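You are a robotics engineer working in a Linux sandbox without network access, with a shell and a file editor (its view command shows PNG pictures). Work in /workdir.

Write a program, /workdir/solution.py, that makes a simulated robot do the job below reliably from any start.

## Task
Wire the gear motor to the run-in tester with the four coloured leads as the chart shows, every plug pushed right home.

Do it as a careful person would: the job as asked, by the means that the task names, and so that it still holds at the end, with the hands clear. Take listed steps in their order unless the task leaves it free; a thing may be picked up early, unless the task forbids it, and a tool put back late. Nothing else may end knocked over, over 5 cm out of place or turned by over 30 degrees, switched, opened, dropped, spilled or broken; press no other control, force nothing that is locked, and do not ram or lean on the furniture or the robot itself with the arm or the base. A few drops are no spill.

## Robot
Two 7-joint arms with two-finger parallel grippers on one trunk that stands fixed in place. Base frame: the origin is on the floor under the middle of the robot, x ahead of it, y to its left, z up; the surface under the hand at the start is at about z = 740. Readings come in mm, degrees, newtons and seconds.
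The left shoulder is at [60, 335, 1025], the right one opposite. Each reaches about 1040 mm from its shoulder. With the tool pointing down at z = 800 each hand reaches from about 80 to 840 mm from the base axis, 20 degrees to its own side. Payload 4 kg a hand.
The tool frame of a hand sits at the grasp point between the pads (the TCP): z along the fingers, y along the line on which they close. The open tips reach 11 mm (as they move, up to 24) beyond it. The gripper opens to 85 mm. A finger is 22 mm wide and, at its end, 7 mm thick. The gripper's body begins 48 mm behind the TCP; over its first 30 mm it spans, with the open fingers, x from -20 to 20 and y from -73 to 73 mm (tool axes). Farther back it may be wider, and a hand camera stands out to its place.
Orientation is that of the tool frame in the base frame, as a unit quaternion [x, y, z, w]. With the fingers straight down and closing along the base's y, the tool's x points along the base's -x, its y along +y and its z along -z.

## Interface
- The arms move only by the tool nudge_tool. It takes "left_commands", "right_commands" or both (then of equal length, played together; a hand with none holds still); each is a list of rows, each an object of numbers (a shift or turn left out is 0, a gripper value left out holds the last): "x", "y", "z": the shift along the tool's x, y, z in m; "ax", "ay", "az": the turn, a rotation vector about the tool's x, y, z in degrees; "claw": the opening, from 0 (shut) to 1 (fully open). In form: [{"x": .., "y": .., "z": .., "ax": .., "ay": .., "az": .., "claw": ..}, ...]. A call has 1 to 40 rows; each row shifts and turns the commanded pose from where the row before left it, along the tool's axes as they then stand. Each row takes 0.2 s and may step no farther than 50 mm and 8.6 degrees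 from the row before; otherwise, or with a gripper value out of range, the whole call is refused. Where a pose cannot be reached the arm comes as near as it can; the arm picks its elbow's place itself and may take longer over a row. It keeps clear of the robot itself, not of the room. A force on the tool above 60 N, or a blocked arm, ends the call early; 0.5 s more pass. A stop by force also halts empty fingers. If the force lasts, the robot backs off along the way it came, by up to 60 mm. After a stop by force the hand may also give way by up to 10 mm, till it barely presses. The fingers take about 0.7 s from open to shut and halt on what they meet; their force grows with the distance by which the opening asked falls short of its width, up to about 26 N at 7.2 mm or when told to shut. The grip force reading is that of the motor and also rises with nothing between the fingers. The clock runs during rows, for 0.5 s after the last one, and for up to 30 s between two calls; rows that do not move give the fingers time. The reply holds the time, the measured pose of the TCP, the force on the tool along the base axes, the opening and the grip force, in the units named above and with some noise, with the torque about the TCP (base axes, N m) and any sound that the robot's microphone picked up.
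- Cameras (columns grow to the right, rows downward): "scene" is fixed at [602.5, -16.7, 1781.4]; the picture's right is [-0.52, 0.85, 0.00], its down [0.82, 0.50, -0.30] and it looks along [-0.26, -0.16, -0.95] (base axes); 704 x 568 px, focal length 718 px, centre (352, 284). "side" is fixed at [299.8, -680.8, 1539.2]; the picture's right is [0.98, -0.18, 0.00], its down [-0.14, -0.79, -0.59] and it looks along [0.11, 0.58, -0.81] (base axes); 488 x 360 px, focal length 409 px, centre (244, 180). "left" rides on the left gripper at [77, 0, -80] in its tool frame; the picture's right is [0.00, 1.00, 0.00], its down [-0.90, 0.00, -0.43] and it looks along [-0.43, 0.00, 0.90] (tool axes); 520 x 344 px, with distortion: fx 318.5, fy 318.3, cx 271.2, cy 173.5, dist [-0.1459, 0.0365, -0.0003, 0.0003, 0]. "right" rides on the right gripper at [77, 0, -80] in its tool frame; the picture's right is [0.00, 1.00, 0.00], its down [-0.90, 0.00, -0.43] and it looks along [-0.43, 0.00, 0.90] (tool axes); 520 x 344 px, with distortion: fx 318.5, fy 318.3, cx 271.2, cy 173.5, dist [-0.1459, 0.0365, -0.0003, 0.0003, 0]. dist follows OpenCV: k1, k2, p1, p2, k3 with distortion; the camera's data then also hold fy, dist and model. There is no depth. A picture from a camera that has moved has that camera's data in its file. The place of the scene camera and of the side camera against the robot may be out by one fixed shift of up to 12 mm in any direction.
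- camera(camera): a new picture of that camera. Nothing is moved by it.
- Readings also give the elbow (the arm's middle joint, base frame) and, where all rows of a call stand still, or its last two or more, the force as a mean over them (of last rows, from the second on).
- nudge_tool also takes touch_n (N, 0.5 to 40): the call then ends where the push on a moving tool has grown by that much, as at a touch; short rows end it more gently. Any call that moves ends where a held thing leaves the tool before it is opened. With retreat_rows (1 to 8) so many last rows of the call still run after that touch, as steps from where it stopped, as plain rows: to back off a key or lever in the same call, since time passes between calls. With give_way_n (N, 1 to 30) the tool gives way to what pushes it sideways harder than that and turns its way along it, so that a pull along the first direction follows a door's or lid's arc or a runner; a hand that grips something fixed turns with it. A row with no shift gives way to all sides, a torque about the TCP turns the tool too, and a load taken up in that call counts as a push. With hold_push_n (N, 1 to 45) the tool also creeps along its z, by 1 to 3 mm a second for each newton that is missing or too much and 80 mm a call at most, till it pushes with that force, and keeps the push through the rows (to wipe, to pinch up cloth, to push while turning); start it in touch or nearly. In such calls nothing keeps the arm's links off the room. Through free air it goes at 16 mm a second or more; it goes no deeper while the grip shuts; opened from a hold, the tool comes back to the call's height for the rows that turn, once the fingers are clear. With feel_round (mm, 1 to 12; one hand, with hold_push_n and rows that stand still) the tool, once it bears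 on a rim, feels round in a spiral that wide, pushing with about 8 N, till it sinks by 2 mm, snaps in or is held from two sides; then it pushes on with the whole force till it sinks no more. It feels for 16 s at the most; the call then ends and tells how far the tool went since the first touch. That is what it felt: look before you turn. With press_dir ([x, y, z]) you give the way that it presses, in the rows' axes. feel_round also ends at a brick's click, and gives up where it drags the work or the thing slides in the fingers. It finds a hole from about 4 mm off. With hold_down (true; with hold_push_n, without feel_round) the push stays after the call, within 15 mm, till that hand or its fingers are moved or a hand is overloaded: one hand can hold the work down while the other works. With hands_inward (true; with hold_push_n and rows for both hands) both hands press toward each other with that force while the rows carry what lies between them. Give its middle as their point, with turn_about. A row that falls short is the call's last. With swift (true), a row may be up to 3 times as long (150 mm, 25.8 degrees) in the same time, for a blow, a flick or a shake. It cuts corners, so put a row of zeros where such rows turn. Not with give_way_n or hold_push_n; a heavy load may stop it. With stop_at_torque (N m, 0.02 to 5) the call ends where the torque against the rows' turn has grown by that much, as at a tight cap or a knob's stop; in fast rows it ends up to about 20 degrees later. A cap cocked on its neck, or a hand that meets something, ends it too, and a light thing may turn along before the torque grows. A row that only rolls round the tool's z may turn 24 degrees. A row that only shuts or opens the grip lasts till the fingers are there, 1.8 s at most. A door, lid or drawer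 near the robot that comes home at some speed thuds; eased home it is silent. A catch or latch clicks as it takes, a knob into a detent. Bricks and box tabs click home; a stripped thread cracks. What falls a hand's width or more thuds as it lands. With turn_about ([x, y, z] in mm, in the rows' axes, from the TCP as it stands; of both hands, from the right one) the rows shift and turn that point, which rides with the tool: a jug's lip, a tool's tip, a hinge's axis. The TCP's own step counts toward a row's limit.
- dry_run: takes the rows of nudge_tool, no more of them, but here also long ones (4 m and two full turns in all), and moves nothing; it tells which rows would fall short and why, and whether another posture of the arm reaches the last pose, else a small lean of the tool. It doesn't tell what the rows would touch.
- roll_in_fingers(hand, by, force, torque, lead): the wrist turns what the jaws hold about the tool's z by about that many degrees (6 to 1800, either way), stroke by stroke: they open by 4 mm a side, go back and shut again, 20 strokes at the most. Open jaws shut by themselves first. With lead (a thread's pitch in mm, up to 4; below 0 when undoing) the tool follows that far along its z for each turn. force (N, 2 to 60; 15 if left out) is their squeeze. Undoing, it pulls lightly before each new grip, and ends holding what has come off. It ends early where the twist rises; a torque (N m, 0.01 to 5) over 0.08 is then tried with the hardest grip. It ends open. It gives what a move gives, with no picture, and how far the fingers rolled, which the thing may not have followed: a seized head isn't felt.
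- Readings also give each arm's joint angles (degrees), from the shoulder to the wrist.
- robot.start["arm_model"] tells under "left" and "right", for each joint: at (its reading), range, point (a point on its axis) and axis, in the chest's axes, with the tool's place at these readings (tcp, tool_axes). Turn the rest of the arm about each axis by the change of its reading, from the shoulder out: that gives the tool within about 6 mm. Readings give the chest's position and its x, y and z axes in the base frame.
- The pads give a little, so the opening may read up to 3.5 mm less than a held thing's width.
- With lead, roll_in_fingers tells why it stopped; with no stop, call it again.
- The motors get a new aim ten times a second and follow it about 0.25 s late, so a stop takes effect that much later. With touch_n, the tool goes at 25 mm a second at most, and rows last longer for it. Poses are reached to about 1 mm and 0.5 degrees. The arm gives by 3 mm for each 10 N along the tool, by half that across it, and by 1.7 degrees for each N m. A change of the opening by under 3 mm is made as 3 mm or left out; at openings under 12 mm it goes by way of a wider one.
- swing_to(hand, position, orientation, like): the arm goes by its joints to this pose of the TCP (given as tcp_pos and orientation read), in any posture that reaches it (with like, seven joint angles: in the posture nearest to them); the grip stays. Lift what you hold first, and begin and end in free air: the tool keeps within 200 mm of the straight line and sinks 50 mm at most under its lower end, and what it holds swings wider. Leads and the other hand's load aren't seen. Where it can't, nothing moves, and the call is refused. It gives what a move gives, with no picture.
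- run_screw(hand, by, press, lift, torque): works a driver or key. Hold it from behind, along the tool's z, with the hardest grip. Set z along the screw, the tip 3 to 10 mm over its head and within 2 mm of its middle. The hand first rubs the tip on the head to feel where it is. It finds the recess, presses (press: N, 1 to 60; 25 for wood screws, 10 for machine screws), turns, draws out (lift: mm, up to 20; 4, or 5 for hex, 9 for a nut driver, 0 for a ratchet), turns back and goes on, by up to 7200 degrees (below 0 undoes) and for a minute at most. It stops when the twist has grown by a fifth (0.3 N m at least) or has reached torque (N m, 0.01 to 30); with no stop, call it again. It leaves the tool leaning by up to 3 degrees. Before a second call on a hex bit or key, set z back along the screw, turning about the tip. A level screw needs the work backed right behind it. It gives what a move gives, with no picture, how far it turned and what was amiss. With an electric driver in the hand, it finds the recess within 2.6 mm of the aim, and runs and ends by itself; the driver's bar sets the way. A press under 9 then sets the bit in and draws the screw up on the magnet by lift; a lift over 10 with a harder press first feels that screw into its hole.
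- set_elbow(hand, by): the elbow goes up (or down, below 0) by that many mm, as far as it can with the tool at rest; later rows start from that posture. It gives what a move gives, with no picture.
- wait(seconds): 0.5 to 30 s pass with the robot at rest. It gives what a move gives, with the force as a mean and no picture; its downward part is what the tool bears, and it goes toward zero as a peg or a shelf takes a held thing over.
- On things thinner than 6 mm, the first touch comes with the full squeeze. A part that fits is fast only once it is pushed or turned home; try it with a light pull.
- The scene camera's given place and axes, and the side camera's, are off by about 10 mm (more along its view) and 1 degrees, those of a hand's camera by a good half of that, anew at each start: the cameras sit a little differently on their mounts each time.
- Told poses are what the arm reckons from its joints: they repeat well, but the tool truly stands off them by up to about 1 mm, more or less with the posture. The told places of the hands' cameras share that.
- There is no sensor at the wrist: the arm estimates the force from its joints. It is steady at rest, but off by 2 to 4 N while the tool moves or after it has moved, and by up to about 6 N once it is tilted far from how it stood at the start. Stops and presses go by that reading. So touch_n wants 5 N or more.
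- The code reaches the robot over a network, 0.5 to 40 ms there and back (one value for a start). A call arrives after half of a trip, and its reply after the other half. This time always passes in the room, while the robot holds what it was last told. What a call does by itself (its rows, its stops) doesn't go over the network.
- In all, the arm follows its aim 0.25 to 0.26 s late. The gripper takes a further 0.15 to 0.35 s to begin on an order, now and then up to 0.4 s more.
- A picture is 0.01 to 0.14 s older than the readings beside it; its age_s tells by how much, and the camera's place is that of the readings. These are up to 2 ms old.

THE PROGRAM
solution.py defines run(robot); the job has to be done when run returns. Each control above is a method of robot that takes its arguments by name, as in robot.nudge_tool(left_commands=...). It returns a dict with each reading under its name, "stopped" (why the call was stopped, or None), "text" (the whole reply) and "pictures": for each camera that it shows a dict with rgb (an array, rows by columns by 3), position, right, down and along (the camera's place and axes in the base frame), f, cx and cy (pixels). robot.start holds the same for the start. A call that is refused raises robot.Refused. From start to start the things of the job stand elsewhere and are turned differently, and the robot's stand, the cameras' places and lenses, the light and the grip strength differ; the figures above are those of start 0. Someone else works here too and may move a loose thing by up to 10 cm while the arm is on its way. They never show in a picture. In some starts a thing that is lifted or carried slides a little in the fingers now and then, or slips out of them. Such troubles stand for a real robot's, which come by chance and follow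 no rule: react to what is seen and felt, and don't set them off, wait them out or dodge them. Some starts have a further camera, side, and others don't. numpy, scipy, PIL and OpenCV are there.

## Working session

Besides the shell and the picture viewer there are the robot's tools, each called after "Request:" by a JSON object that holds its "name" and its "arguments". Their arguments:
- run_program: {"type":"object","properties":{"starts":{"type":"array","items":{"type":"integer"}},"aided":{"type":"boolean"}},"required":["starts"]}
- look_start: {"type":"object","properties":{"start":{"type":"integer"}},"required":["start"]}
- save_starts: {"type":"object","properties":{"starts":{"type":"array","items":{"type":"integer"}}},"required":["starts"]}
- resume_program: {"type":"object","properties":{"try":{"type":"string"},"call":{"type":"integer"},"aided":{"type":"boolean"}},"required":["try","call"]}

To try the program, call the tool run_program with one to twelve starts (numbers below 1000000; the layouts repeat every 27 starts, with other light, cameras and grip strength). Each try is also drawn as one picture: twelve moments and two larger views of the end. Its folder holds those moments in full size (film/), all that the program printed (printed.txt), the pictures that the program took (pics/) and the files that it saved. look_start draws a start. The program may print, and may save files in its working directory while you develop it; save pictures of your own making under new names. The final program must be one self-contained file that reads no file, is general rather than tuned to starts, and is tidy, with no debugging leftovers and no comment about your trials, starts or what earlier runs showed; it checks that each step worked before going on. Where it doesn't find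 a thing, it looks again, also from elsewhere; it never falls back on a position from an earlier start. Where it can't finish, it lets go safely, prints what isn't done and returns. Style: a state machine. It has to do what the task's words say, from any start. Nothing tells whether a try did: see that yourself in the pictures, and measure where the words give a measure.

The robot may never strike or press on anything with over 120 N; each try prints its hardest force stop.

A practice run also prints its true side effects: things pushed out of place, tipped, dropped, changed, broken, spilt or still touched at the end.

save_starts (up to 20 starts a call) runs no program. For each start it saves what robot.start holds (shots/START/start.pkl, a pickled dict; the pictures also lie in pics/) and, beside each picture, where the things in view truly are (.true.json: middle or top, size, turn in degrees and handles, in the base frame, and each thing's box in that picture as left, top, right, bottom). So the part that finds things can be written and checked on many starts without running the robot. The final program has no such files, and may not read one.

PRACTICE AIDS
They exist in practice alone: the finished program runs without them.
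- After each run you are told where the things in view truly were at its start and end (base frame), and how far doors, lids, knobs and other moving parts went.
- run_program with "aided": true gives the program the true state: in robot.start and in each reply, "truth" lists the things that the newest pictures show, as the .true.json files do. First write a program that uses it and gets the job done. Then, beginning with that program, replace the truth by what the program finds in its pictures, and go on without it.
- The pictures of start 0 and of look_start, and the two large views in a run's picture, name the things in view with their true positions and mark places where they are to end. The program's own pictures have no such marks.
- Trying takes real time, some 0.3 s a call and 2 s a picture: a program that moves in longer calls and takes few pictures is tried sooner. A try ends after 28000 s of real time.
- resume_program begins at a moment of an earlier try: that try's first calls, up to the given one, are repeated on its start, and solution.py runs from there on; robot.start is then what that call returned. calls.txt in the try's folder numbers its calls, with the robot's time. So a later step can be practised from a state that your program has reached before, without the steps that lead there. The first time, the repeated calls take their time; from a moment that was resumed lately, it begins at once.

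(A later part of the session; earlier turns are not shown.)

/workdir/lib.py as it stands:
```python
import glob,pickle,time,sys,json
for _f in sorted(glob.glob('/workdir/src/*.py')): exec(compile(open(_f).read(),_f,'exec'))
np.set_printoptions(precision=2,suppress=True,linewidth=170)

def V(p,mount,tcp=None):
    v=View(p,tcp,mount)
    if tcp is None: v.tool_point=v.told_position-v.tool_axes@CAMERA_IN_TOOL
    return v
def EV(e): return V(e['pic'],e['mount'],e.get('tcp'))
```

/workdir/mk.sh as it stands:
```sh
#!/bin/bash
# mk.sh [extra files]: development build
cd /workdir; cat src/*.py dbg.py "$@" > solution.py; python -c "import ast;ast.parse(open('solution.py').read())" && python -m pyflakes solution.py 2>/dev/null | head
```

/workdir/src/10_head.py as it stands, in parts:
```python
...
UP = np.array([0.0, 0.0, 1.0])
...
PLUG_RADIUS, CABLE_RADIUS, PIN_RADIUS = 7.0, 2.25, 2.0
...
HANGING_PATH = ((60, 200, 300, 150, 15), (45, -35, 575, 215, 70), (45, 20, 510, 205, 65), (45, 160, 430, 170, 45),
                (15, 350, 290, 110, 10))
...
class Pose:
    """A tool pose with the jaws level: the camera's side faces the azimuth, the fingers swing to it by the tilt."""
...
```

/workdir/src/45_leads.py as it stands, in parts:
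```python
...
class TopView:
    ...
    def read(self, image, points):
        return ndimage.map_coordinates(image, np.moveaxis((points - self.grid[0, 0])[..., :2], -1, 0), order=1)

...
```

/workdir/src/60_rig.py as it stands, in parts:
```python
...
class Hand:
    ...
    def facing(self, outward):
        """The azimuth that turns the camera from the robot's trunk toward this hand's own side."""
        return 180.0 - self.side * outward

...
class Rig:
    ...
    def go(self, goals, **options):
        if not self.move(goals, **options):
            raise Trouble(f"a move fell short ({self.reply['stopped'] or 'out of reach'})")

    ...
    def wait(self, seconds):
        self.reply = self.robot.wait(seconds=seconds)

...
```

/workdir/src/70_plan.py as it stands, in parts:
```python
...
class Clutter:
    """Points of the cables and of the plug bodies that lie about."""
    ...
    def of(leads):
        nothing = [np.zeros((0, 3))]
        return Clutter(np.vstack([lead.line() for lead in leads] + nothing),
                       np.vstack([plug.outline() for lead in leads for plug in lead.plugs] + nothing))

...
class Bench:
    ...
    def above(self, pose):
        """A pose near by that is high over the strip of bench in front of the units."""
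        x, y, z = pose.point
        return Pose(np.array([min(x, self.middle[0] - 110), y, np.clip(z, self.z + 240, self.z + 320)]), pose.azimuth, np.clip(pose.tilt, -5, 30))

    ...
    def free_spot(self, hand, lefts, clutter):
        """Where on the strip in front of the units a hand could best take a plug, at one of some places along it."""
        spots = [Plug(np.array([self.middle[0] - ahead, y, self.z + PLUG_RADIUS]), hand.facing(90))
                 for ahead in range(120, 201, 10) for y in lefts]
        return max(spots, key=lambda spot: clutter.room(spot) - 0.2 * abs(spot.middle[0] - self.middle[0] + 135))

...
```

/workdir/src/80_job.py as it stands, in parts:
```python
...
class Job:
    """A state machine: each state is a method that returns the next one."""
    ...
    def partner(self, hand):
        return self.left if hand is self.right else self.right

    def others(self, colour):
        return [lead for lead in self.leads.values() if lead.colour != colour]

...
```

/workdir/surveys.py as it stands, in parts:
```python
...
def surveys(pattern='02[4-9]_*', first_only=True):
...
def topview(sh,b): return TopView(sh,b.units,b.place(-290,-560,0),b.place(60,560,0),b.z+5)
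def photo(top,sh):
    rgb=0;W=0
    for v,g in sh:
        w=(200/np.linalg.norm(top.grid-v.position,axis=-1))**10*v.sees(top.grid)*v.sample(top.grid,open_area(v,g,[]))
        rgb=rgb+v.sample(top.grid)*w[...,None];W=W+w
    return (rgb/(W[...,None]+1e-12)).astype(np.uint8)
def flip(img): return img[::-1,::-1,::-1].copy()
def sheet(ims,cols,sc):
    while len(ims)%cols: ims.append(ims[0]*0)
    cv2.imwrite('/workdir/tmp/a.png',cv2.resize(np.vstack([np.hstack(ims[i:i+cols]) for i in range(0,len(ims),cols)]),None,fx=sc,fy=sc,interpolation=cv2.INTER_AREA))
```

```bash
cd /workdir && cat src/50_grip.py src/55_seating.py src/70_plan.py; cat dbg.py; cat rs.py; cat pics.py; cat tr.sh
```

```text
# ---------------------------------------------------------------- a plug in the fingers

@dataclass
class Grip:
    """Where a held plug's pin is, in the tool's frame: the middle of its round tip and the way it points."""
    tip: np.ndarray
    pitch: float

    @property
    def axis(self):
        return np.array([np.cos(np.radians(self.pitch)), 0, np.sin(np.radians(self.pitch))])

    @property
    def upright_tilt(self):
        """The tool's tilt at which the pin points straight down."""
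        return self.pitch - 90

    def at(self, along, above=0.0):
        """A point on the plug, counted from its middle."""
        return self.tip + self.axis * (along - PIN_TIP) + np.cross([0, 1, 0], self.axis) * above

    def moved(self, slide, turn):
        pivot = self.at(*GRIP_CENTRE)
        swung = Rotation.from_euler('y', -turn, degrees=True).apply(self.tip + self.axis * slide - pivot)
        return Grip(pivot + swung, self.pitch + turn)

    def landed(self, depth):
        """The grip that looks the same to the camera, given that the pin met the panel at this supposed depth."""
        ray = unit(self.tip - CAMERA_IN_TOOL)
        return Grip(self.tip - ray * np.clip(depth / (ray @ self.axis), -7, 7), self.pitch)

    def is_firm(self):
        """Whether enough of the body is between the pads and the pin stands clear of them."""
        offset = NOMINAL_GRIP.at(*GRIP_CENTRE) - self.at(*GRIP_CENTRE)
        return abs(self.pitch - PICK_TILT) < 18 and abs(offset @ self.axis) < 7 and np.linalg.norm(offset) < 9


def lowest_corner(tilt):
    return np.array([-FINGER_HALF_WIDTH * np.sign(tilt), 0, FINGER_TIP])


NOMINAL_GRIP = Grip(lowest_corner(PICK_TILT) - Grip(np.zeros(3), PICK_TILT).at(GRIP_ALONG, LOW_GRIP - PLUG_RADIUS), PICK_TILT)


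def gilt_image(view):
    """How much yellower than white each pixel is."""
    grey = view.rgb.mean(-1)
    bright = view.rgb[(grey > np.percentile(grey, 75)) & (view.rgb.max(-1) < 252)]
    white = np.median(bright, 0) if len(bright) > 100 else np.full(3, 255.0)
    red, green, blue = np.moveaxis(view.rgb / white, -1, 0)
    return (np.minimum(red, green) - blue - 0.6 * np.maximum(np.abs(red - 1.1 * green) - 0.15 * green, 0)).astype(np.float32)


def see_pin(view, grip):
    """The pixels where the pin comes out from behind the body and where it ends; None if it doesn't show."""
    step = 0.2
    along, across = np.arange(-12, 48, step), np.arange(-7, 7, step)
    points = view.from_tool(grip.at(0) + along[:, None, None] * grip.axis + across[:, None] * [0, 1, 0])
    strip = cv2.GaussianBlur(view.sample(points, gilt_image(view)), (0, 0), 1.5)
    core = ndimage.uniform_filter1d(strip, int(3 / step), axis=1)
    sides = np.maximum(*(ndimage.shift(core, (0, way * 4.5 / step), order=0, mode='nearest') for way in (1, -1)))
    ridge = ndimage.uniform_filter1d(core - sides, int(8 / step), axis=0)
    row, column = np.unravel_index(ridge.argmax(), ridge.shape)
    if ridge[row, column] < 0.04:
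        return None
    profile = core[:, column]
    parts = ndimage.label(profile > 0.5 * np.median(profile[max(row - 15, 0):row + 15]))[0]
    rows = np.flatnonzero(parts == parts[row])
    if not parts[row] or not 6 < len(rows) * step < 22:
        return None
    ends = []
    for end, part in ((rows[0], rows[:len(rows) // 2]), (rows[-1], rows[len(rows) // 2:])):
        section = strip[part].mean(0) * (np.abs(across - across[column]) < 3.5)
        inside = np.flatnonzero(section > 0.4 * section.max())
        ends.append(view.project(points[end, inside].mean(0)))
    return np.array(ends)


def measure_grip(view, expected):
    """The grip that explains the pin in a picture by a slide and a turn in the fingers; None without a pin."""
    seen = see_pin(view, expected)
    if seen is None:
        return None

    def changed(p):
        grip = expected.moved(p[0], p[1])
        return Grip(grip.tip + [0, p[2], 0], grip.pitch)

    def misfit(p, stiffness):
        grip = changed(p)
        ray = unit(grip.tip - view.to_tool(view.position))
        rim = grip.tip + PIN_RADIUS * unit(grip.axis - ray * (ray @ grip.axis))
        errors = view.project(view.from_tool([grip.at(*BODY_EDGE), rim])) - seen
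        return np.r_[errors[:, 1], errors[1, 0], stiffness * p[1]]

    turned, unturned = (least_squares(misfit, np.zeros(3), args=(stiffness,)).x for stiffness in (0.02, 2.0))
    return changed(turned if abs(turned[1]) > 5 else unturned)


# ---------------------------------------------------------------- a plug in its socket

def upright_patch(view, socket, ahead, half_width, low, high):
    """Points of an upright rectangle that faces the camera from over a socket."""
    toward = unit((view.position - socket) * [1, 1, 0])
    across, up = np.meshgrid(np.arange(-half_width, half_width + 0.1, 0.5), np.arange(low, high + 0.1, 0.5))
    return socket + toward * ahead + across[..., None] * np.cross(UP, toward) + up[..., None] * UP


def bare_panel(view, socket):
    """How much of the panel shows where the body of a plug would hide it."""
    image = tints(np.log(cv2.GaussianBlur(view.rgb, (0, 0), 0.6) + 10))
    panel = np.median(view.sample(upright_patch(view, socket, 13, 9, 0, 0), image), (0, 1))
    body = view.sample(upright_patch(view, socket, PLUG_RADIUS, 4.5, 8, 14), image)
    return np.all(np.abs(body - panel) < [0.2, 0.08, 0.08], -1).mean()


def bare_pin(view, socket):
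    """How much a gilt pin stands out between a socket and the body of its plug."""
    strip = view.sample(upright_patch(view, socket, 0, 5, 1, 8), gilt_image(view))
    return (strip[:, 8:13].mean(1) - strip[:, [0, -1]].max(1)).max()


def is_home(view, socket):
    """Whether a plug stands in a socket with none of its pin showing, as seen from low down."""
    return bare_panel(view, socket) < 0.1 and bare_pin(view, socket) < 0.06


# ---------------------------------------------------------------- where the hands may go

def hand_shell():
    """Points on the outside of a nearly shut hand, its camera and its wrist, in the tool's frame."""
    blocks = [[(FINGER_TIP, -11, 11, 20), (-27, -20, 20, 45), (-70, -20, 20, 66), (-100, -38, 38, 45)],
              [(-72, 0, 97, 22), (-108, 0, 97, 22)], [(-85, -55, 0, 38), (-125, -55, 0, 38)]]
    points = []
    for sections in blocks:
        for first, second in zip(sections, sections[1:]):
            for z, low, high, half in np.linspace(first, second, 6):
                points += itertools.product(np.linspace(low, high, 3), (-half, 0, half), [z])
    for z, radius in np.linspace((-110, 52), (-WRIST_BEHIND_TOOL, 72), 12):
        points += [heading(azimuth) * radius + UP * z for azimuth in range(0, 360, 30)]
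    return np.array(points)


HAND_SHELL = hand_shell()


class Clutter:
    """Points of the cables and of the plug bodies that lie about."""

    def __init__(self, cables, bodies):
        self.cables, self.bodies = cKDTree(cables), cKDTree(bodies)

    @staticmethod
    def of(leads):
        nothing = [np.zeros((0, 3))]
        return Clutter(np.vstack([lead.line() for lead in leads] + nothing),
                       np.vstack([plug.outline() for lead in leads for plug in lead.plugs] + nothing))

    def room(self, plug):
        """A measure of how free a plug would lie."""
        line = plug.at(np.arange(-60.0, 61, 10))
        return min(self.cables.query(line)[0].min(), 35) + 2 * min(self.bodies.query(line)[0].min(), 50)


class Bench:
    """The two units on the bench, and what they leave to the hands."""

    def __init__(self, tester, motor):
        self.units = tester, motor
        self.middle = (tester.foot + motor.foot) / 2
        self.z = self.middle[2]

    def place(self, ahead, left, up):
        return self.middle + [ahead, left, up]

    def clearance(self, pose):
        points = pose.to_base(HAND_SHELL)
        return min(each.distance(points).min() for each in self.units)

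    def admits(self, hand, pose):
        return hand.reaches(pose) and self.clearance(pose) > 4

    def above(self, pose):
        """A pose near by that is high over the strip of bench in front of the units."""
        x, y, z = pose.point
        return Pose(np.array([min(x, self.middle[0] - 110), y, np.clip(z, self.z + 240, self.z + 320)]), pose.azimuth, np.clip(pose.tilt, -5, 30))

    def pose_at(self, plug, azimuth, tilt, height):
        return Pose.placing(lowest_corner(tilt), np.r_[plug.at(GRIP_ALONG)[:2], self.z + height], azimuth, tilt)

    def grasp(self, hand, plug, clutter, tilt=PICK_TILT, flip=0.0, leeway=50.0):
        """The pose in which a hand can take a plug without meeting a unit or catching another lead, or None."""
        for yaw in PICK_YAWS:
            jaws = plug.turned(yaw)
            height = HIGH_GRIP if jaws.covers(clutter.cables.data, -19, 4, 23.5).any() else LOW_GRIP
            pose = self.pose_at(jaws, azimuth_of(heading(jaws.azimuth + flip), hand.facing(90)), tilt, height)
            if (abs(pose.azimuth - hand.facing(90)) <= leeway and self.admits(hand, pose)
                    and not jaws.covers(clutter.bodies.data, -22, 5, 22).any()):
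                return pose
        return None

    def upright_grasp(self, hand, plug, clutter):
        """A pose in which a hand can take a plug that lies awkwardly, only to move it; or None."""
        poses = (self.grasp(hand, plug, clutter, tilt, flip, 90.0) for tilt in (1, -15, 20, -30) for flip in (0, 180))
        return next(filter(None, poses), None)

    def close_look(self, plug, azimuth, nearest):
        poses = (Pose.looking(plug.middle, distance, azimuth, 30) for distance in itertools.count(nearest, 15))
        return next(pose for pose in poses if self.clearance(pose) > 8 or pose.point[2] > self.z + 200)

    def free_spot(self, hand, lefts, clutter):
        """Where on the strip in front of the units a hand could best take a plug, at one of some places along it."""
        spots = [Plug(np.array([self.middle[0] - ahead, y, self.z + PLUG_RADIUS]), hand.facing(90))
                 for ahead in range(120, 201, 10) for y in lefts]
        return max(spots, key=lambda spot: clutter.room(spot) - 0.2 * abs(spot.middle[0] - self.middle[0] + 135))

    def better_place(self, hand, pose, plug, taker, clutter):
        """The pose that sets an awkward plug down lengthwise where the taker can get at it; or None."""
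        azimuth = azimuth_of(heading(taker.facing(90)), plug.azimuth)

        def merit(spot):
            return (clutter.room(spot) - 0.2 * np.linalg.norm(spot.middle - plug.middle)
                    + 200 * self.admits(taker, self.pose_at(spot, taker.facing(90), PICK_TILT, LOW_GRIP)))

        places = level_grid(self.place(-190, -400, 0), self.place(-109, 401, 0), self.z + PLUG_RADIUS, 20).reshape(-1, 3)
        spots = sorted((Plug(place, azimuth) for place in places), key=merit, reverse=True)
        poses = (self.pose_at(spot, pose.azimuth + azimuth - plug.azimuth, pose.tilt, HIGH_GRIP) for spot in spots)
        return next((pose for pose in poses if self.admits(hand, pose)), None)


def seated_pose(socket, azimuth):
    """The pose of a hand that holds a plug which is home in a socket."""
    return Pose.placing(NOMINAL_GRIP.at(BODY_FRONT), socket, azimuth, NOMINAL_GRIP.upright_tilt)


def withdrawn(pose):
    """A pose drawn back from a standing plug."""
    return pose.shifted(UP * 25 + heading(pose.azimuth) * 35)


def plugging_azimuths(sockets):
    """The least turned azimuths for both hands at their sockets that keep the wrists in reach and apart."""
    def cost(choice):
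        wrists, total = [], 0.0
        for (hand, socket), azimuth in zip(sockets.items(), choice):
            pose = seated_pose(socket, azimuth)
            wrists.append(hand.wrist(pose))
            total += abs(azimuth - 180) + 3 * max(0, REACH[0] + 25 - hand.stretch(pose))
        return total + 3 * max(0, 215 - np.linalg.norm(wrists[0] - wrists[1]))

    return dict(zip(sockets, min(itertools.product(np.arange(140.0, 221, 5), repeat=2), key=cost)))




# ---- development hooks
import pickle, io
np.set_printoptions(precision=1, suppress=True, linewidth=200)
_LOG = []; _TXT = []; _CUR = {'state': ''}
def say(*a):
    _TXT.append(' '.join(str(x) for x in a))
_move = Rig.move
def _mv(self, goals, *a, **k):
    ok = _move(self, goals, *a, **k)
    for h, g in goals.items():
        p, R = self.measured(h); e = np.linalg.norm(p - g.point); ea = angle_between(R, g.axes)
        say('  mv', h.name[0], self.reply['time'], g.point.round(1), round(g.azimuth), round(g.tilt), 'err %.1f %.1f' % (e, ea), 'q', self.reading(h, 'joint angles').round().astype(int).tolist(), 'F', self.reading(h, 'contact_force'), 'g', self.reading(h, 'finger_gap'), (self.reply['stopped'] or '')[:130].replace('the force on the tool changed by as much as was asked; the commanded pose now lies on the row', 'touch'), '' if ok else '!!!', self.reply.get('sound') or (self.reply.get('heard') and 'HEARD '+self.reply['heard']) or '')
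    return ok
Rig.move = _mv
def _look(self, hand):
    r = self.robot.camera(camera=hand.name); p = dict(r['pictures'][hand.name])
    _LOG.append(dict(state=_CUR['state'], hand=hand.name, pic=p, tcp=self.reading(hand, 'tcp_pos'), mount=hand.mount.copy(), opening=hand.opening, time=self.reply['time'], truth=r.get('truth'), grip=hand.grip and (hand.grip.tip.copy(), hand.grip.pitch)))
    say('  pic', len(_LOG) - 1, hand.name[0])
    return View(p, _LOG[-1]['tcp'], hand.mount)
Rig.look = _look
def _wrap(cls, name, show):
    f = getattr(cls, name) if not isinstance(cls, dict) else cls[name]
    def g(*a, **k):
        r = f(*a, **k); say(' ', name, show(r, *a)); return r
    if isinstance(cls, dict): cls[name] = g
    else: setattr(cls, name, g)
_wrap(globals(), 'measure_grip', lambda r, *a: r and (r.tip, round(r.pitch, 1)))
_wrap(globals(), 'calibrate', lambda r, s, *a: (len(s), r[0].mean(0), r[1], round(r[2], 2)))
_wrap(globals(), 'bare_panel', lambda r, *a: round(r, 2)); _wrap(globals(), 'bare_pin', lambda r, *a: round(r, 3)); _wrap(globals(), 'read_wiring', lambda r, *a: r)
_wrap(Rig, 'feel_round', lambda r, s, h: (s.reply['time'], h.pose, s.reply['stopped'], [l for l in s.reply['text'].split(chr(10)) if not l.startswith(('left', 'right', 'chest', 'time'))]))
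_wrap(Hand, 'depth_in', lambda r, *a: round(r, 1))
_wrap(TopView, 'clutter', lambda r, s, p: (p.middle, round(p.azimuth), round(p.fit, 2), 'cables', int(p.covers(r[0], -19, 4, 23).sum()), 'bodies', int(p.covers(r[1], -22, 5, 22).sum())))
_wrap(Rig, 'swing', lambda r, s, h, *a: (h.name, s.reply['time'], s.reading(h, 'joint angles').round().tolist()))
_wrap(Rig, 'set_jaws', lambda r, s, hs, o: (o, [float(s.reading(h, 'finger_gap')) for h in hs], s.reply['stopped'] or ''))
_wrap(Job, 'choose', lambda r, s: (r.__name__, s.colour, s.first.name, s.near.middle, s.far and s.far.middle, s.buried, {c: len(l.plugs) for c, l in s.leads.items()}))
class _Spy:
    def __init__(s, r): s._r = r
    def __getattr__(s, n): return getattr(s._r, n)
    def dry_run(s, **k):
        r = s._r.dry_run(**k)
        if 'fall short' in r['text']: say('  DRY', r['text'][:260])
        return r
_ms = measure_socket
def measure_socket(v, p):
    r = _ms(v, p)
    if _CUR['state'] != 'find_units': say('  socket', None if r is None else r - p)
    return r
def _snap(job):
    return dict(hands=[dict(mount=h.mount, unit=h.unit and (('tester', 'motor')[h is job.right], h.unit.sockets), grip=h.grip and (h.grip.tip.copy(), h.grip.pitch), opening=h.opening) for h in job.hands], wired=dict(job.wired), wiring=job.wiring, time=job.rig.reply['time'],
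                leads={c: ([(p.middle, p.azimuth) for p in l.plugs], l.cable) for c, l in job.leads.items()}, colour=job.colour, first=job.first and job.hands.index(job.first), near=job.near and (job.near.middle, job.near.azimuth), far=job.far and (job.far.middle, job.far.azimuth), buried=job.buried)
def _restore(job, s):
    for h, d in zip(job.hands, s['hands']):
        h.mount, h.opening = d['mount'], d['opening']; h.unit = d['unit'] and Unit(*d['unit'], None); h.grip = d['grip'] and Grip(*d['grip'])
    job.bench = Bench(job.left.unit, job.right.unit); job.wired, job.wiring = dict.fromkeys(s['wired'], True), s['wiring']
    job.leads = {c: Lead(c, [Plug(*p) for p in P], cab) for c, (P, cab) in s['leads'].items()}; job.colour = s['colour']; job.buried = s.get('buried')
    if s.get('near'): job.first, job.near, job.far = job.hands[s['first']], Plug(*s['near']), s['far'] and Plug(*s['far'])
RESUME = None
PATIENCE = 10
def run(robot):
    job = Job(_Spy(robot)); state = job.turn_wrists; snaps = []; trail = []
    if RESUME:
        import base64
        s = pickle.loads(base64.b64decode(RESUME)); _restore(job, s); state = getattr(job, s['state'])
    try:
        while state:
            _CUR['state'] = state.__name__; snaps.append(dict(_snap(job), state=state.__name__))
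            say('STATE', len(snaps) - 1, state.__name__, job.rig.reply['time'], job.colour)
            if state.__name__ not in ('turn_wrists', 'find_units', 'read_chart', 'survey', 'choose', 'carry', 'find_holes', 'push_home', 'take_second', 'inspect', 'inspect_all', 'finish', 'report', 'g', 'take_first', 'regroup'): trail.append(state.__name__ + ':' + str(job.colour))
            try:
                state = state()
            except (Trouble, robot.Refused) as trouble:
                say('TROUBLE', trouble); trail.append('[%.0fs]' % job.rig.reply['time'])
                state = job.recover(state, trouble if isinstance(trouble, Trouble) else Trouble(str(trouble)))
    finally:
        print(' '.join(trail), '| wired', len(job.wired), 't', job.rig.reply['time'])
        open('trace.txt', 'w').write('\n'.join(_TXT) + '\n')
        pickle.dump((_LOG, snaps), open('log.pkl', 'wb'))
# rs.py try snap_index [state] [extra files]: build solution.py to resume at a snapshot
import sys,pickle,base64,subprocess
d,k=sys.argv[1],int(sys.argv[2]); rest=sys.argv[3:]
s=dict(pickle.load(open(d+'/log.pkl','rb'))[1][k])
if rest and not rest[0].endswith('.py'): s['state']=rest.pop(0)
open('/workdir/tmp/resume.py','w').write('\nRESUME = %r\n'%base64.b64encode(pickle.dumps(s)).decode())
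subprocess.run(['/workdir/mk.sh','/workdir/tmp/resume.py']+rest)
calls=[l.split() for l in open(d+'/calls.txt') if l[0].isdigit()]
print(s['state'],'call',[c for c in calls if c[3] not in ('camera','dry_run') and float(c[1])<=s['time']+0.06][-1])
# pics.py cols scale dir:idx ... -> tmp/a.png
import sys,pickle,cv2,numpy as np,glob
cols,sc=int(sys.argv[1]),float(sys.argv[2]); ims=[]; C={}
for a in sys.argv[3:]:
    d,ks=a.split(':'); d=glob.glob('/workdir/runs/'+d.replace('_','_start'))[0]
    L=C.setdefault(d,pickle.load(open(d+'/log.pkl','rb'))[0])
    for k in ks.split(','):
        im=cv2.resize(L[int(k)]['pic']['rgb'][::-1,::-1,::-1].copy(),(int(520*sc),int(344*sc)),interpolation=cv2.INTER_AREA)
        cv2.putText(im,a.split(':')[0]+':'+k,(4,im.shape[0]-5),0,0.45,(0,0,255),1); ims.append(im)
while len(ims)%cols: ims.append(ims[0]*0)
cv2.imwrite('/workdir/tmp/a.png',np.vstack([np.hstack(ims[i:i+cols]) for i in range(0,len(ims),cols)]))
#!/bin/bash
# tr.sh run first_snap last_snap [width]
awk -v a=$2 -v b=$3 '/^STATE/{n=$2} n>=a&&n<=b' /workdir/runs/${1/_/_start}/trace.txt | sed 's/np.float64//g; s/array//g; s/  */ /g' | if [ -z "$Q" ]; then sed 's/q \[[^]]*\]//'; else sed 's/F \[[^]]*\]//'; fi | cut -c1-${4:-170}
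```

```bash
cd /workdir && python pics.py 3 0.8 028_109:47,48,49,50,51,52; grep -n "STATE\|TROUBLE\|pic\|clutter\|choose" runs/028_start109/trace.txt | sed -n 30,110p | cut -c1-200
```

```text
73:  clutter (array([ 435.8, -453.2,  747.2]), 281, np.float64(0.93), 'cables', 0, 'bodies', 0)
78:  pic 22 r
80:STATE 6 take_second 100.3 green
84:  pic 23 l
85:  clutter (array([333. ,  83.3, 747.2]), 95, np.float64(0.92), 'cables', 0, 'bodies', 0)
90:  pic 24 l
92:STATE 7 carry 115.6 green
97:STATE 8 find_holes 121.3 green
98:  pic 25 l
105:  pic 26 r
112:STATE 9 push_home 131.1 green
130:STATE 10 inspect 148.2 green
131:  pic 27 l
132:  pic 28 r
137:STATE 11 survey 148.2 green
145:  pic 29 l
146:  pic 30 r
149:  pic 31 l
150:  pic 32 r
151:STATE 12 g 161.9 green
154:  choose ('take_first', 'brown', 'left', array([381.8, 308.7, 745.2]), array([ 345.9, -232.2,  745.2]), np.False_, {'brown': 2, 'black': 2, 'grey': 2})
155:STATE 13 take_first 165.8 brown
158:  pic 33 l
159:  clutter (array([381.8, 308.7, 747.2]), 84, np.float64(0.91), 'cables', 0, 'bodies', 0)
164:  pic 34 l
166:STATE 14 take_second 176.9 brown
170:  pic 35 r
171:  clutter (array([ 345.8, -233.5,  747.2]), 269, np.float64(0.92), 'cables', 0, 'bodies', 0)
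176:  pic 36 r
178:STATE 15 carry 190.4 brown
183:STATE 16 find_holes 196.1 brown
184:  pic 37 l
191:  pic 38 r
198:STATE 17 push_home 206.2 brown
216:STATE 18 inspect 222.5 brown
217:  pic 39 l
218:  pic 40 r
223:STATE 19 survey 222.5 brown
231:  pic 41 l
232:  pic 42 r
235:  pic 43 l
236:  pic 44 r
237:STATE 20 g 235.2 brown
241:  choose ('take_first', 'grey', 'right', array([ 357.8, -356.7,  745.2]), None, np.False_, {'black': 2, 'grey': 2})
242:STATE 21 take_first 242.9 grey
245:  pic 45 r
246:  clutter (array([ 357. , -359.9,  747.2]), 260, np.float64(0.77), 'cables', 4, 'bodies', 0)
251:  pic 46 r
253:STATE 22 draw_out 254.1 grey
260:STATE 23 take_second 270.0 grey
264:  pic 47 l
267:  pic 48 l
270:  pic 49 l
271:  clutter (array([384. ,  76.9, 747.2]), 96, np.float64(0.71), 'cables', 0, 'bodies', 0)
276:  pic 50 l
278:TROUBLE the left hand has no proper hold of the grey plug
279:STATE 24 regroup 291.2 grey
290:STATE 25 take_second 308.2 grey
294:  pic 51 l
295:  clutter (array([357.4, 228.7, 747.2]), 78, np.float64(0.86), 'cables', 0, 'bodies', 0)
300:  pic 52 l
302:STATE 26 carry 318.4 grey
307:STATE 27 find_holes 324.4 grey
308:  pic 53 l
316:  pic 54 r
324:STATE 28 push_home 342.6 grey
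343:STATE 29 inspect 360.9 grey
344:  pic 55 l
345:  pic 56 r
350:STATE 30 survey 360.9 grey
359:  pic 57 l
360:  pic 58 r
363:  pic 59 l
364:  pic 60 r
367:  pic 61 l
368:  pic 62 r
371:  pic 63 l
372:  pic 64 r
375:  pic 65 l
376:  pic 66 r
379:  pic 67 l
```

View /workdir/tmp/a.png

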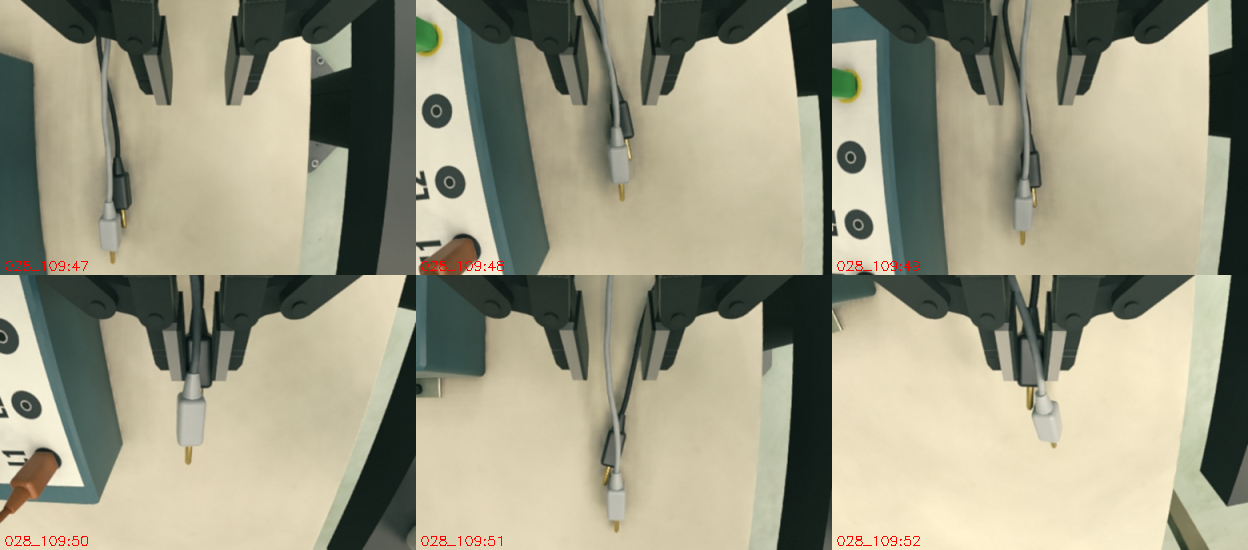

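```bash
cd /workdir && ./tr.sh 028_109 20 25; cat surveys.py | head -60; ls runs/028_start109 runs/028_start109/film
```

```text
STATE 20 g 235.2 brown
 mv l 237.6 [374.9 35.6 985.2] 180 13 err 0.9 0.2  F [ 0.5 0.6 -0.7] g 85.2 
 mv l 241.5 [ 380. 480. 1060.] 180 0 err 2.0 0.3  F [-0.1 0.4 -1.8] g 85.2 
 swing ('left', 242.9, [-84.0, 28.0, -87.0, 95.0, -152.0, -84.0, -7.0])
 choose ('take_first', 'grey', 'right', ([ 357.8, -356.7, 745.2]), None, np.False_, {'black': 2, 'grey': 2})
STATE 21 take_first 242.9 grey
 mv r 246.4 [ 369.6 -293. 960.2] 260 30 err 1.7 0.5  F [0.5 1.5 1.3] g 26.4 
 mv r 247.9 [ 369.6 -293. 823.6] 260 30 err 0.4 0.1  F [0.1 0.3 2.6] g 26.4 
 pic 45 r
 clutter (([ 357. , -359.9, 747.2]), 260, (0.77), 'cables', 4, 'bodies', 0)
 mv r 249.7 [ 360.3 -341.3 790.5] 260 55 err 0.8 0.2  F [ 0.7 -0.2 3.4] g 26.8 
 mv r 251.7 [ 360.3 -341.3 768.5] 260 55 err 0.2 0.3  F [ 1.7 -1. 3.2] g 26.4 
 set_jaws (0, [14.0], '')
 mv r 254.1 [ 360.3 -341.3 818.5] 260 55 err 0.5 0.1  F [ 0.6 -2. 0.2] g 14.0 
 pic 46 r
 measure_grip (([ 9.5, 0.2, 50.1]), (54.7))
STATE 22 draw_out 254.1 grey
 mv r 256.2 [ 360.6 -341.5 980.2] 260 30 err 0.7 0.2  F [-0.3 0.1 -0.7] g 14.0 
 mv r 259.1 [ 384.9 -110. 1040.2] 330 15 err 1.6 0.2  F [ 1.2 -2. -1.5] g 14.0 
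 mv r 263.1 [ 369.9 125. 1315.2] 395 70 err 0.6 0.4  F [ 2.6 -1.3 -3. ] g 14.0 
 mv r 264.8 [ 369.9 70. 1250.2] 385 65 err 0.5 0.2  F [ 2.9 -1.6 -2.6] g 14.0 
 mv r 267.1 [ 369.9 -70. 1170.2] 350 45 err 0.4 0.2  F [ 0.9 0.6 -1.5] g 14.0 
 mv r 270.0 [ 339.9 -260. 1030.2] 290 10 err 1.1 0.3  F [-0.3 -0.1 0.6] g 14.0 
STATE 23 take_second 270.0 grey
 mv r 272.1 [ 341. -405. 850.2] 250 -10 err 0.8 0.2  F [0.8 1.5 0.1] g 14.0 
 mv l 276.0 [324.9 -4.8 960.2] 90 30 err 2.5 0.3  F [ 0.3 0.4 -1.1] g 26.8 
 mv l 278.4 [324.9 -4.8 825.6] 90 30 err 1.3 0.4  F [ 0.1 1.1 -0.2] g 26.8 
 pic 47 l
 mv l 280.2 [384.5 48.4 960.2] 82 30 err 1.0 0.4  F [ 1.1 0.9 -2.9] g 26.8 
 mv l 281.7 [384.5 48.4 825.6] 82 30 err 0.9 0.4  F [ 0.3 0.6 -0.9] g 26.8 
 pic 48 l
 mv l 283.3 [381.7 11.4 960.2] 89 30 err 0.8 0.2  F [ 0.1 0.8 -1.1] g 26.8 
 mv l 284.8 [381.7 11.4 825.6] 89 30 err 0.3 0.5  F [ 0.6 -0.6 -1. ] g 26.8 
 pic 49 l
 clutter (([384. , 76.9, 747.2]), 96, (0.71), 'cables', 0, 'bodies', 0)
 mv l 286.6 [384.2 58.5 787. ] 88 55 err 0.7 0.2  F [ 0.4 0.9 -1.9] g 26.8 
 mv l 288.6 [384.2 58.5 765. ] 88 55 err 0.5 0.3  F [ 0.6 0.5 -0.5] g 26.8 
 set_jaws (0, [14.0], '')
 mv l 291.2 [384.2 58.5 815. ] 88 55 err 0.5 0.4  F [-1. 0.3 -3. ] g 14.0 
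 pic 50 l
 measure_grip None
TROUBLE the left hand has no proper hold of the grey plug
STATE 24 regroup 291.2 grey
 mv l 294.4 [383.8 58.4 850.1] 89 55 err 0.7 0.2  F [ 0.6 1. -3.4] g 14.0 
 mv r 296.1 [ 341.5 -404.7 884.7] 250 -10 err 0.7 0.2  F [ 0.8 -2.1 -2.2] g 14.0 
 mv l 297.9 [374.9 58.4 980.2] 89 30 err 0.7 0.4  F [ 0.2 -0.6 -2.6] g 14.0 
 mv r 297.9 [ 341.1 -405.2 980.2] 250 -5 err 1.0 0.3  F [ 0.5 -1.9 -1.2] g 14.0 
 mv r 300.2 [ 342. -174.6 850.2] 250 -10 err 1.5 0.3  F [ 0.1 -1. -1.8] g 14.0 
 mv l 301.9 [354.9 206.5 980.2] 90 30 err 0.5 0.3  F [ 0.5 -1. -3. ] g 14.0 
 mv l 304.0 [354.9 206.5 793.5] 90 55 err 0.9 0.5  F [ 0.9 1.2 -1.2] g 14.0 
 mv l 305.9 [354.9 206.5 768.5] 90 55 err 0.7 0.3  F [-0.7 1.1 -0.5] g 14.0 
 set_jaws (24.0, [23.6], '')
 mv l 308.2 [355.5 206.9 793.6] 90 55 err 0.6 0.5  F [-0.8 1.3 -2.8] g 23.6 
STATE 25 take_second 308.2 grey
 mv r 309.3 [ 340.9 -239.6 850.2] 250 -10 err 1.4 0.4  F [ 0.6 1.9 -1.8] g 14.0 
 mv l 310.8 [354.9 160.6 960.2] 90 30 err 0.7 0.4  F [ 0. -1.4 -4.2] g 26.8 
 mv l 312.3 [354.9 160.6 825.6] 90 30 err 0.8 0.2  F [ 1. -0.4 -0.6] g 26.8 
 pic 51 l
 clutter (([357.4, 228.7, 747.2]), 78, (0.86), 'cables', 0, 'bodies', 0)
 mv l 314.1 [353.6 210.2 787. ] 78 55 err 1.0 0.5  F [-1.1 0. -1.2] g 26.8 
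 mv l 316.0 [353.6 210.2 765. ] 78 55 err 1.1 0.3  F [ 1.1 0.9 -0.8] g 26.8 
 set_jaws (0, [14.0], '')
 mv l 318.4 [353.6 210.2 815. ] 78 55 err 1.4 0.5  F [-0.3 0.8 -2.6] g 14.0 
 pic 52 l
 measure_grip (([11.2, 1.5, 47.3]), (55.0))
# all logged surveys: yields (name, shots, bench, wired, truth)
exec(open('/workdir/lib.py').read())
def surveys(pattern='02[4-9]_*', first_only=True):
    for d in sorted(sum((glob.glob('/workdir/runs/'+p) for p in pattern.split()),[])):
        try: L,S=pickle.load(open(d+'/log.pkl','rb'))
        except FileNotFoundError: continue
        name=d.split('/')[-1].replace('start','')
        if isinstance(S,dict):
            U=[Unit('tester',S['left'][0],None),Unit('motor',S['right'][0],None)]
            sh=[(V(p,S[h][1]),g) for tag,h,p,g,t in L if tag=='survey']; tr=sum((t or [] for tag,h,p,g,t in L if tag=='survey'),[])
            yield name,sh,Bench(*U),{},tr; continue
        if not S[-1]['hands'][1]['unit']: continue
        b=Bench(*[Unit(*h['unit'],None) for h in S[-1]['hands']])
        for i,s in enumerate(S[:-1]):
            if s['state']!='survey': continue
            E=[e for e in L if e['state']=='survey' and s['time']<e['time']<=S[i+1]['time']+0.01]
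            if len(E)<4: continue
            yield f'{name}:{i}',[(EV(e),e['opening']) for e in E],b,s['wired'],sum((e['truth'] or [] for e in E),[])
            if first_only: break
def topview(sh,b): return TopView(sh,b.units,b.place(-290,-560,0),b.place(60,560,0),b.z+5)
def photo(top,sh):
    rgb=0;W=0
    for v,g in sh:
        w=(200/np.linalg.norm(top.grid-v.position,axis=-1))**10*v.sees(top.grid)*v.sample(top.grid,open_area(v,g,[]))
        rgb=rgb+v.sample(top.grid)*w[...,None];W=W+w
    return (rgb/(W[...,None]+1e-12)).astype(np.uint8)
def flip(img): return img[::-1,::-1,::-1].copy()
def sheet(ims,cols,sc):
    while len(ims)%cols: ims.append(ims[0]*0)
    cv2.imwrite('/workdir/tmp/a.png',cv2.resize(np.vstack([np.hstack(ims[i:i+cols]) for i in range(0,len(ims),cols)]),None,fx=sc,fy=sc,interpolation=cv2.INTER_AREA))
runs/028_start109:
calls.txt
film
film.png
log.pkl
pics
printed.txt
solution.py
trace.txt

runs/028_start109/film:
00_0s.png
01_37s.png
02_75s.png
03_100s.png
04_143s.png
05_180s.png
06_252s.png
07_314s.png
08_436s.png
09_542s.png
10_707s.png
11_775s.png
```

```bash
cd /workdir && cat tmp/t86.py; cat > tmp/t90.py <<'EOF'
exec(open('/workdir/surveys.py').read())
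ims=[]
for name,sh,b,w,tr in surveys('028_start109',False):
    if name.split(':')[1] in('19','3'):
        top=topview(sh,b); im=flip(photo(top,sh)); ims.append(im)
        print(name,b.middle,[(t.get('name'),np.round(t.get('middle',t.get('top',0)))) for t in tr if 'lead' in str(t.get('name')) or 'plug' in str(t.get('name'))][:8])
sheet(ims,1,1.0)
EOF
python tmp/t90.py
```

```text
exec(open('/workdir/surveys.py').read())
ims=[]
for name,sh,b,wired,tr in surveys(sys.argv[1],False):
    top=topview(sh,b); ims.append(cv2.putText(flip(photo(top,sh))[40:330,40:-40].copy(),name,(5,280),0,0.8,(0,0,255),2))
sheet(ims,int(sys.argv[2]),float(sys.argv[3]))
028_109:3 [484.93 -74.63 740.21] [('brown test lead', np.int64(0)), ('brown test plug', np.int64(0)), ('brown test plug', np.int64(0)), ('black test lead', np.int64(0)), ('black test plug', np.int64(0)), ('black test plug', np.int64(0)), ('grey test lead', np.int64(0)), ('grey test plug', np.int64(0))]
028_109:19 [484.93 -74.63 740.21] [('brown test lead', np.int64(0)), ('brown test plug', np.int64(0)), ('brown test plug', np.int64(0)), ('black test lead', np.int64(0)), ('black test plug', np.int64(0)), ('black test plug', np.int64(0)), ('grey test lead', np.int64(0)), ('grey test plug', np.int64(0))]
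```

View /workdir/tmp/a.png

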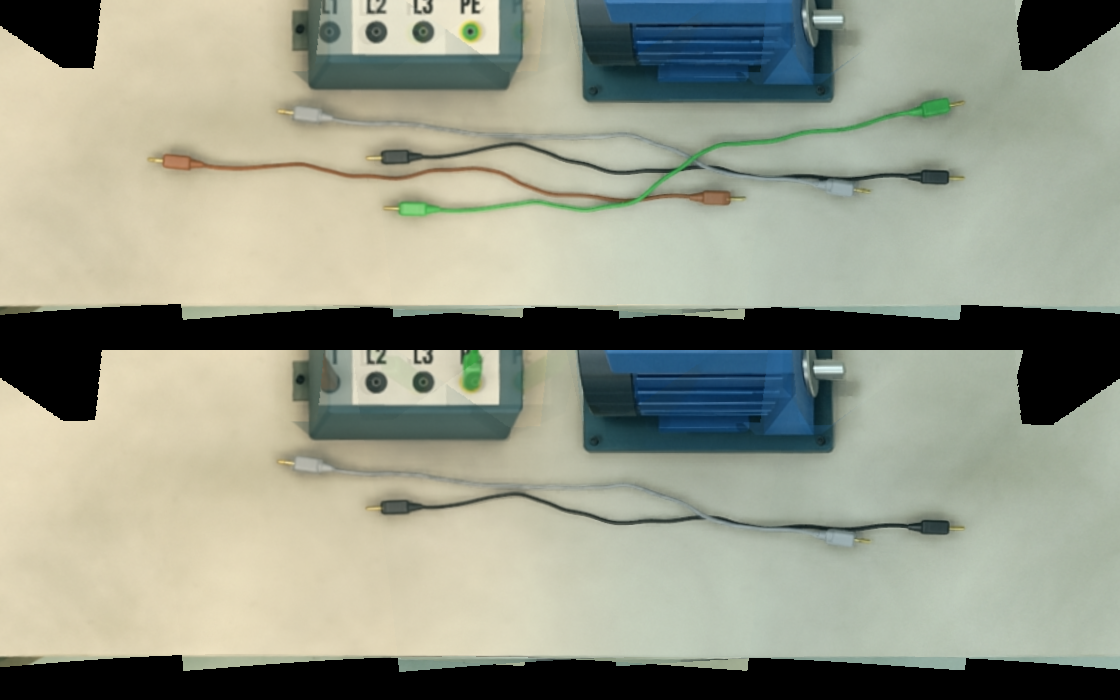

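```bash
cd /workdir && cat t_far.py; python t_far.py runs/028_* runs/027_* runs/026_* 2>&1 | tail -40
```

```text
exec(open('/workdir/lib.py').read())
for d in sys.argv[1:]:
    L,S=pickle.load(open(d+'/log.pkl','rb')); mid=np.mean([h['unit'][1].mean(0) for h in S[-1]['hands']],0); print(d,mid.round())
    for i,s in enumerate(S[:-1]):
        if s['state']=='take_second' and S[i-1]['state']=='draw_out':
            E=[(k,e) for k,e in enumerate(L) if s['time']<=e['time']<=S[i+1]['time'] and e['state']=='take_second']
            if not E or not E[0][1]['truth']: continue
            k,e=E[0]; P=[(t['centre'],t['yaw'],t['tilt']) for t in e['truth'] if t['name']==s['colour']+' test plug']
            print('  snap',i,'t',s['time'],s['colour'],'first',s['first'],'pics',[k for k,e in E],'aim',s['far'][0][:2].round(),P,'->',S[i+1]['state'])
runs/028_start109 [485. -75. 839.]
  snap 23 t 270.0 grey first 1 pics [47, 48, 49, 50] aim [325.  60.] [([389.0, 108.0, 756.0], -95.0, 80), ([344.0, -397.0, 826.0], -110.0, 25)] -> regroup
  snap 34 t 418.8 black first 1 pics [71, 72, 73] aim [355.  60.] [([479.0, 56.0, 824.0], 1.0, 0), ([374.0, -397.0, 825.0], -109.0, 27)] -> regroup
  snap 39 t 488.8 black first 1 pics [77, 78, 79] aim [355.  60.] [([479.0, 56.0, 824.0], 1.0, 0), ([374.0, -399.0, 826.0], -109.0, 27)] -> regroup
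  snap 55 t 685.2 black first 1 pics [118, 119, 120] aim [355.  60.] [([479.0, 56.0, 825.0], 13.0, 1), ([372.0, -399.0, 827.0], -110.0, 22)] -> regroup
runs/028_start111 [485. -25. 839.]
  snap 31 t 371.4 green first 1 pics [61, 62] aim [355.  60.] [([364.0, 62.0, 747.0], -30.0, 90), ([372.0, -397.0, 825.0], -110.0, 25)] -> carry
runs/028_start113 [ 435. -125.  839.]
  snap 11 t 128.3 brown first 1 pics [23, 24] aim [245.   0.] [([225.0, -34.0, 747.0], -34.0, 90), ([264.0, -457.0, 826.0], -110.0, 26)] -> regroup
  snap 18 t 229.7 brown first 0 pics [31, 32] aim [245. -60.] [([262.0, 397.0, 826.0], 110.0, 25), ([258.0, -74.0, 750.0], -84.0, 100)] -> carry
runs/028_start116 [485. -75. 839.]
  snap 16 t 201.1 green first 1 pics [35, 36] aim [335.   0.] [([346.0, 6.0, 747.0], -148.0, 90), ([352.0, -456.0, 825.0], -110.0, 30)] -> carry
  snap 38 t 446.5 brown first 0 pics [64, 65] aim [355. -60.] [([373.0, 398.0, 826.0], -70.0, 26), ([367.0, -53.0, 747.0], 48.0, 90)] -> carry
runs/028_start121 [ 485. -125.  839.]
  snap 31 t 362.9 grey first 1 pics [60, 61, 62] aim [355.  60.] [([389.0, 69.0, 747.0], -39.0, 90), ([373.0, -398.0, 825.0], -109.0, 32)] -> carry
runs/028_start145 [ 485. -125.  839.]
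  snap 24 t 276.6 grey first 1 pics [47, 48, 49] aim [295.  60.] [([376.0, 90.0, 749.0], -113.0, 78), ([314.0, -395.0, 823.0], -110.0, 27)] -> carry
  snap 33 t 378.3 brown first 0 pics [60, 61] aim [355. -60.] [([372.0, 397.0, 825.0], -70.0, 28), ([369.0, -63.0, 747.0], 47.0, 90)] -> carry
runs/028_start83 [485. -75. 839.]
  snap 15 t 193.6 brown first 1 pics [35, 36, 37] aim [285.  60.] [([319.0, 89.0, 747.0], 60.0, 90), ([303.0, -395.0, 823.0], -109.0, 27)] -> carry
runs/028_start85 [485. -75. 839.]
  snap 31 t 339.9 green first 1 pics [59, 60, 61] aim [355.  60.] [([410.0, 61.0, 747.0], -42.0, 90), ([372.0, -397.0, 825.0], -108.0, 26)] -> carry
runs/027_start118 [ 485. -124.  839.]
runs/027_start84 [484. -25. 839.]
runs/027_start86 [ 436. -125.  839.]
runs/027_start89 [484. -74. 838.]
runs/027_start97 [ 435. -175.  839.]
runs/026_start100 [585. -25. 839.]
runs/026_start102 [584. -25. 839.]
runs/026_start103 [535.  25. 839.]
runs/026_start104 [485. -75. 839.]
runs/026_start106 [485. -25. 839.]
Traceback (most recent call last):
  File "/workdir/t_far.py", line 3, in <module>
    L,S=pickle.load(open(d+'/log.pkl','rb')); mid=np.mean([h['unit'][1].mean(0) for h in S[-1]['hands']],0); print(d,mid.round())
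                    ~~~~^^^^^^^^^^^^^^^^^^^
FileNotFoundError: [Errno 2] No such file or directory: 'runs/026_start81/log.pkl'
```

```bash
cd /workdir && cat ed.py && cat lib.py && cat > tmp/swing.py <<'EOF'

def _draw_out(self):
    hand, second = self.first, self.partner(self.first)
    self.far = self.bench.free_spot(second, hand.side * np.array([-60, -30, 0]), Clutter.of(self.others(self.colour)))
    foot = self.far.middle - UP * PLUG_RADIUS - [0, hand.side * 30, 0]
    self.rig.go({hand: self.bench.above(hand.pose)}, step=25)
    def tell(tag):
        r = self.rig.robot.camera(camera='scene')
        print(tag, r.get('time'), [(t['centre'], t['tilt']) for t in r['truth'] if t['name'] == self.colour + ' test plug'])
    print('foot', foot)
    for k, (ahead, aside, up, outward, tilt) in enumerate(HANGING_PATH):
        self.rig.go({hand: Pose(foot + [ahead, hand.side * aside, up], hand.facing(outward), tilt)}, step=25, pause=2)
        tell(k)
        if k == 1:
            for w in 0.5, 0.5, 0.5, 0.5, 0.5, 0.5, 2, 0.5, 0.5, 4, 0.5, 0.5:
                self.rig.wait(w); tell('w%.1f' % self.rig.reply['time'])
    return None
_draw_out.__name__ = 'draw_out'
Job.draw_out = _draw_out
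EOF
python rs.py runs/028_start109 22 tmp/swing.py
```

```text
def sub(p,a,b):
    p='/workdir/src/'+p if not p.startswith('/') else p; s=open(p).read(); assert s.count(a)==1,(p,a[:60],s.count(a)); open(p,'w').write(s.replace(a,b))
def between(p,a,b,new):
    p='/workdir/src/'+p; s=open(p).read(); i=s.index(a); j=s.index(b,i) if b else len(s); open(p,'w').write(s[:i]+new+s[j:])
import glob,pickle,time,sys,json
for _f in sorted(glob.glob('/workdir/src/*.py')): exec(compile(open(_f).read(),_f,'exec'))
np.set_printoptions(precision=2,suppress=True,linewidth=170)

def V(p,mount,tcp=None):
    v=View(p,tcp,mount)
    if tcp is None: v.tool_point=v.told_position-v.tool_axes@CAMERA_IN_TOOL
    return v
def EV(e): return V(e['pic'],e['mount'],e.get('tcp'))
draw_out call ['208', '254.1', 's', 'nudge_tool']
```

Request:
{"name": "resume_program", "arguments": {"try": "runs/028_start109", "call": 208, "aided": true}}

```text
start 109: the program ran to its end; ended at 287 s after 39 calls; force stops 4, the hardest at 64 N; side effects: rt grey lead m is still touched; picture: runs/029_start109/film.png
truly, at the start (base frame, mm): brown test lead middle [364.0, 37.0, 743.0]; brown test plug middle [381.0, 309.0, 747.0], turned 1.0 degrees; brown test plug middle [347.0, -234.0, 747.0], turned 96.0 degrees; black test lead middle [378.0, -180.0, 743.0]; black test plug middle [386.0, 91.0, 747.0], turned 88.0 degrees; black test plug middle [367.0, -453.0, 747.0], turned 98.0 degrees; grey test lead middle [400.0, -91.0, 744.0]; grey test plug middle [429.0, 180.0, 747.0], turned 29.0 degrees; grey test plug middle [357.0, -359.0, 749.0], turned 174.0 degrees; green test lead middle [375.0, -191.0, 745.0]; green test plug middle [335.0, 74.0, 747.0], turned 36.0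 degrees; green test plug middle [437.0, -454.0, 747.0], turned 123.0 degrees; wiring chart middle [726.0, -98.0, 873.0], turned -78.0 degrees
truly, at the end (base frame, mm): brown test lead middle [556.0, -13.0, 930.0]; brown test plug middle [479.0, 132.0, 822.0], turned 0.0 degrees; brown test plug middle [491.0, -168.0, 880.0], turned 180.0 degrees; black test lead middle [379.0, -180.0, 743.0]; black test plug middle [386.0, 91.0, 747.0], turned 79.0 degrees; black test plug middle [367.0, -453.0, 747.0], turned 94.0 degrees; grey test lead middle [288.0, -111.0, 871.0]; grey test plug middle [340.0, 80.0, 747.0], turned -32.0 degrees; grey test plug middle [341.0, -261.0, 1005.0], turned -70.0 degrees; green test lead middle [561.0, -131.0, 912.0]; green test plug middle [479.0, 18.0, 822.0], turned 0.0 degrees; green test plug middle [491.0, -282.0, 880.0], turned 170.0 degrees
foot [324.9  90.  740.2]
0 None [([413.0, 113.0, 747.0], 90), ([389.0, -112.0, 1014.0], 50)]
1 None [([289.0, 97.0, 793.0], 5), ([388.0, 137.0, 1304.0], 105)]
w264.1 None [([346.0, 87.0, 790.0], 2), ([388.0, 137.0, 1305.0], 105)]
w265.1 None [([357.0, 127.0, 790.0], 7), ([388.0, 137.0, 1304.0], 105)]
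w266.1 None [([290.0, 74.0, 794.0], 4), ([388.0, 137.0, 1304.0], 105)]
w267.1 None [([382.0, 121.0, 791.0], 8), ([388.0, 137.0, 1304.0], 105)]
w268.2 None [([300.0, 94.0, 792.0], 3), ([388.0, 137.0, 1304.0], 105)]
w269.2 None [([344.0, 92.0, 789.0], 3), ([388.0, 137.0, 1304.0], 105)]
w271.8 None [([316.0, 100.0, 790.0], 2), ([388.0, 137.0, 1304.0], 105)]
w272.8 None [([334.0, 90.0, 790.0], 1), ([388.0, 137.0, 1304.0], 105)]
w273.8 None [([351.0, 118.0, 789.0], 5), ([388.0, 137.0, 1304.0], 105)]
w278.4 None [([316.0, 83.0, 791.0], 1), ([388.0, 137.0, 1304.0], 105)]
w279.4 None [([359.0, 120.0, 789.0], 6), ([388.0, 137.0, 1304.0], 105)]
w280.4 None [([308.0, 82.0, 792.0], 2), ([388.0, 137.0, 1304.0], 105)]
2 None [([337.0, 91.0, 758.0], 52), ([390.0, 79.0, 1237.0], 100)]
3 None [([329.0, 88.0, 749.0], 82), ([385.0, -72.0, 1149.0], 80)]
4 None [([340.0, 80.0, 747.0], 90), ([341.0, -261.0, 1005.0], 45)]
draw_out:grey | wired 2 t 287.4
```

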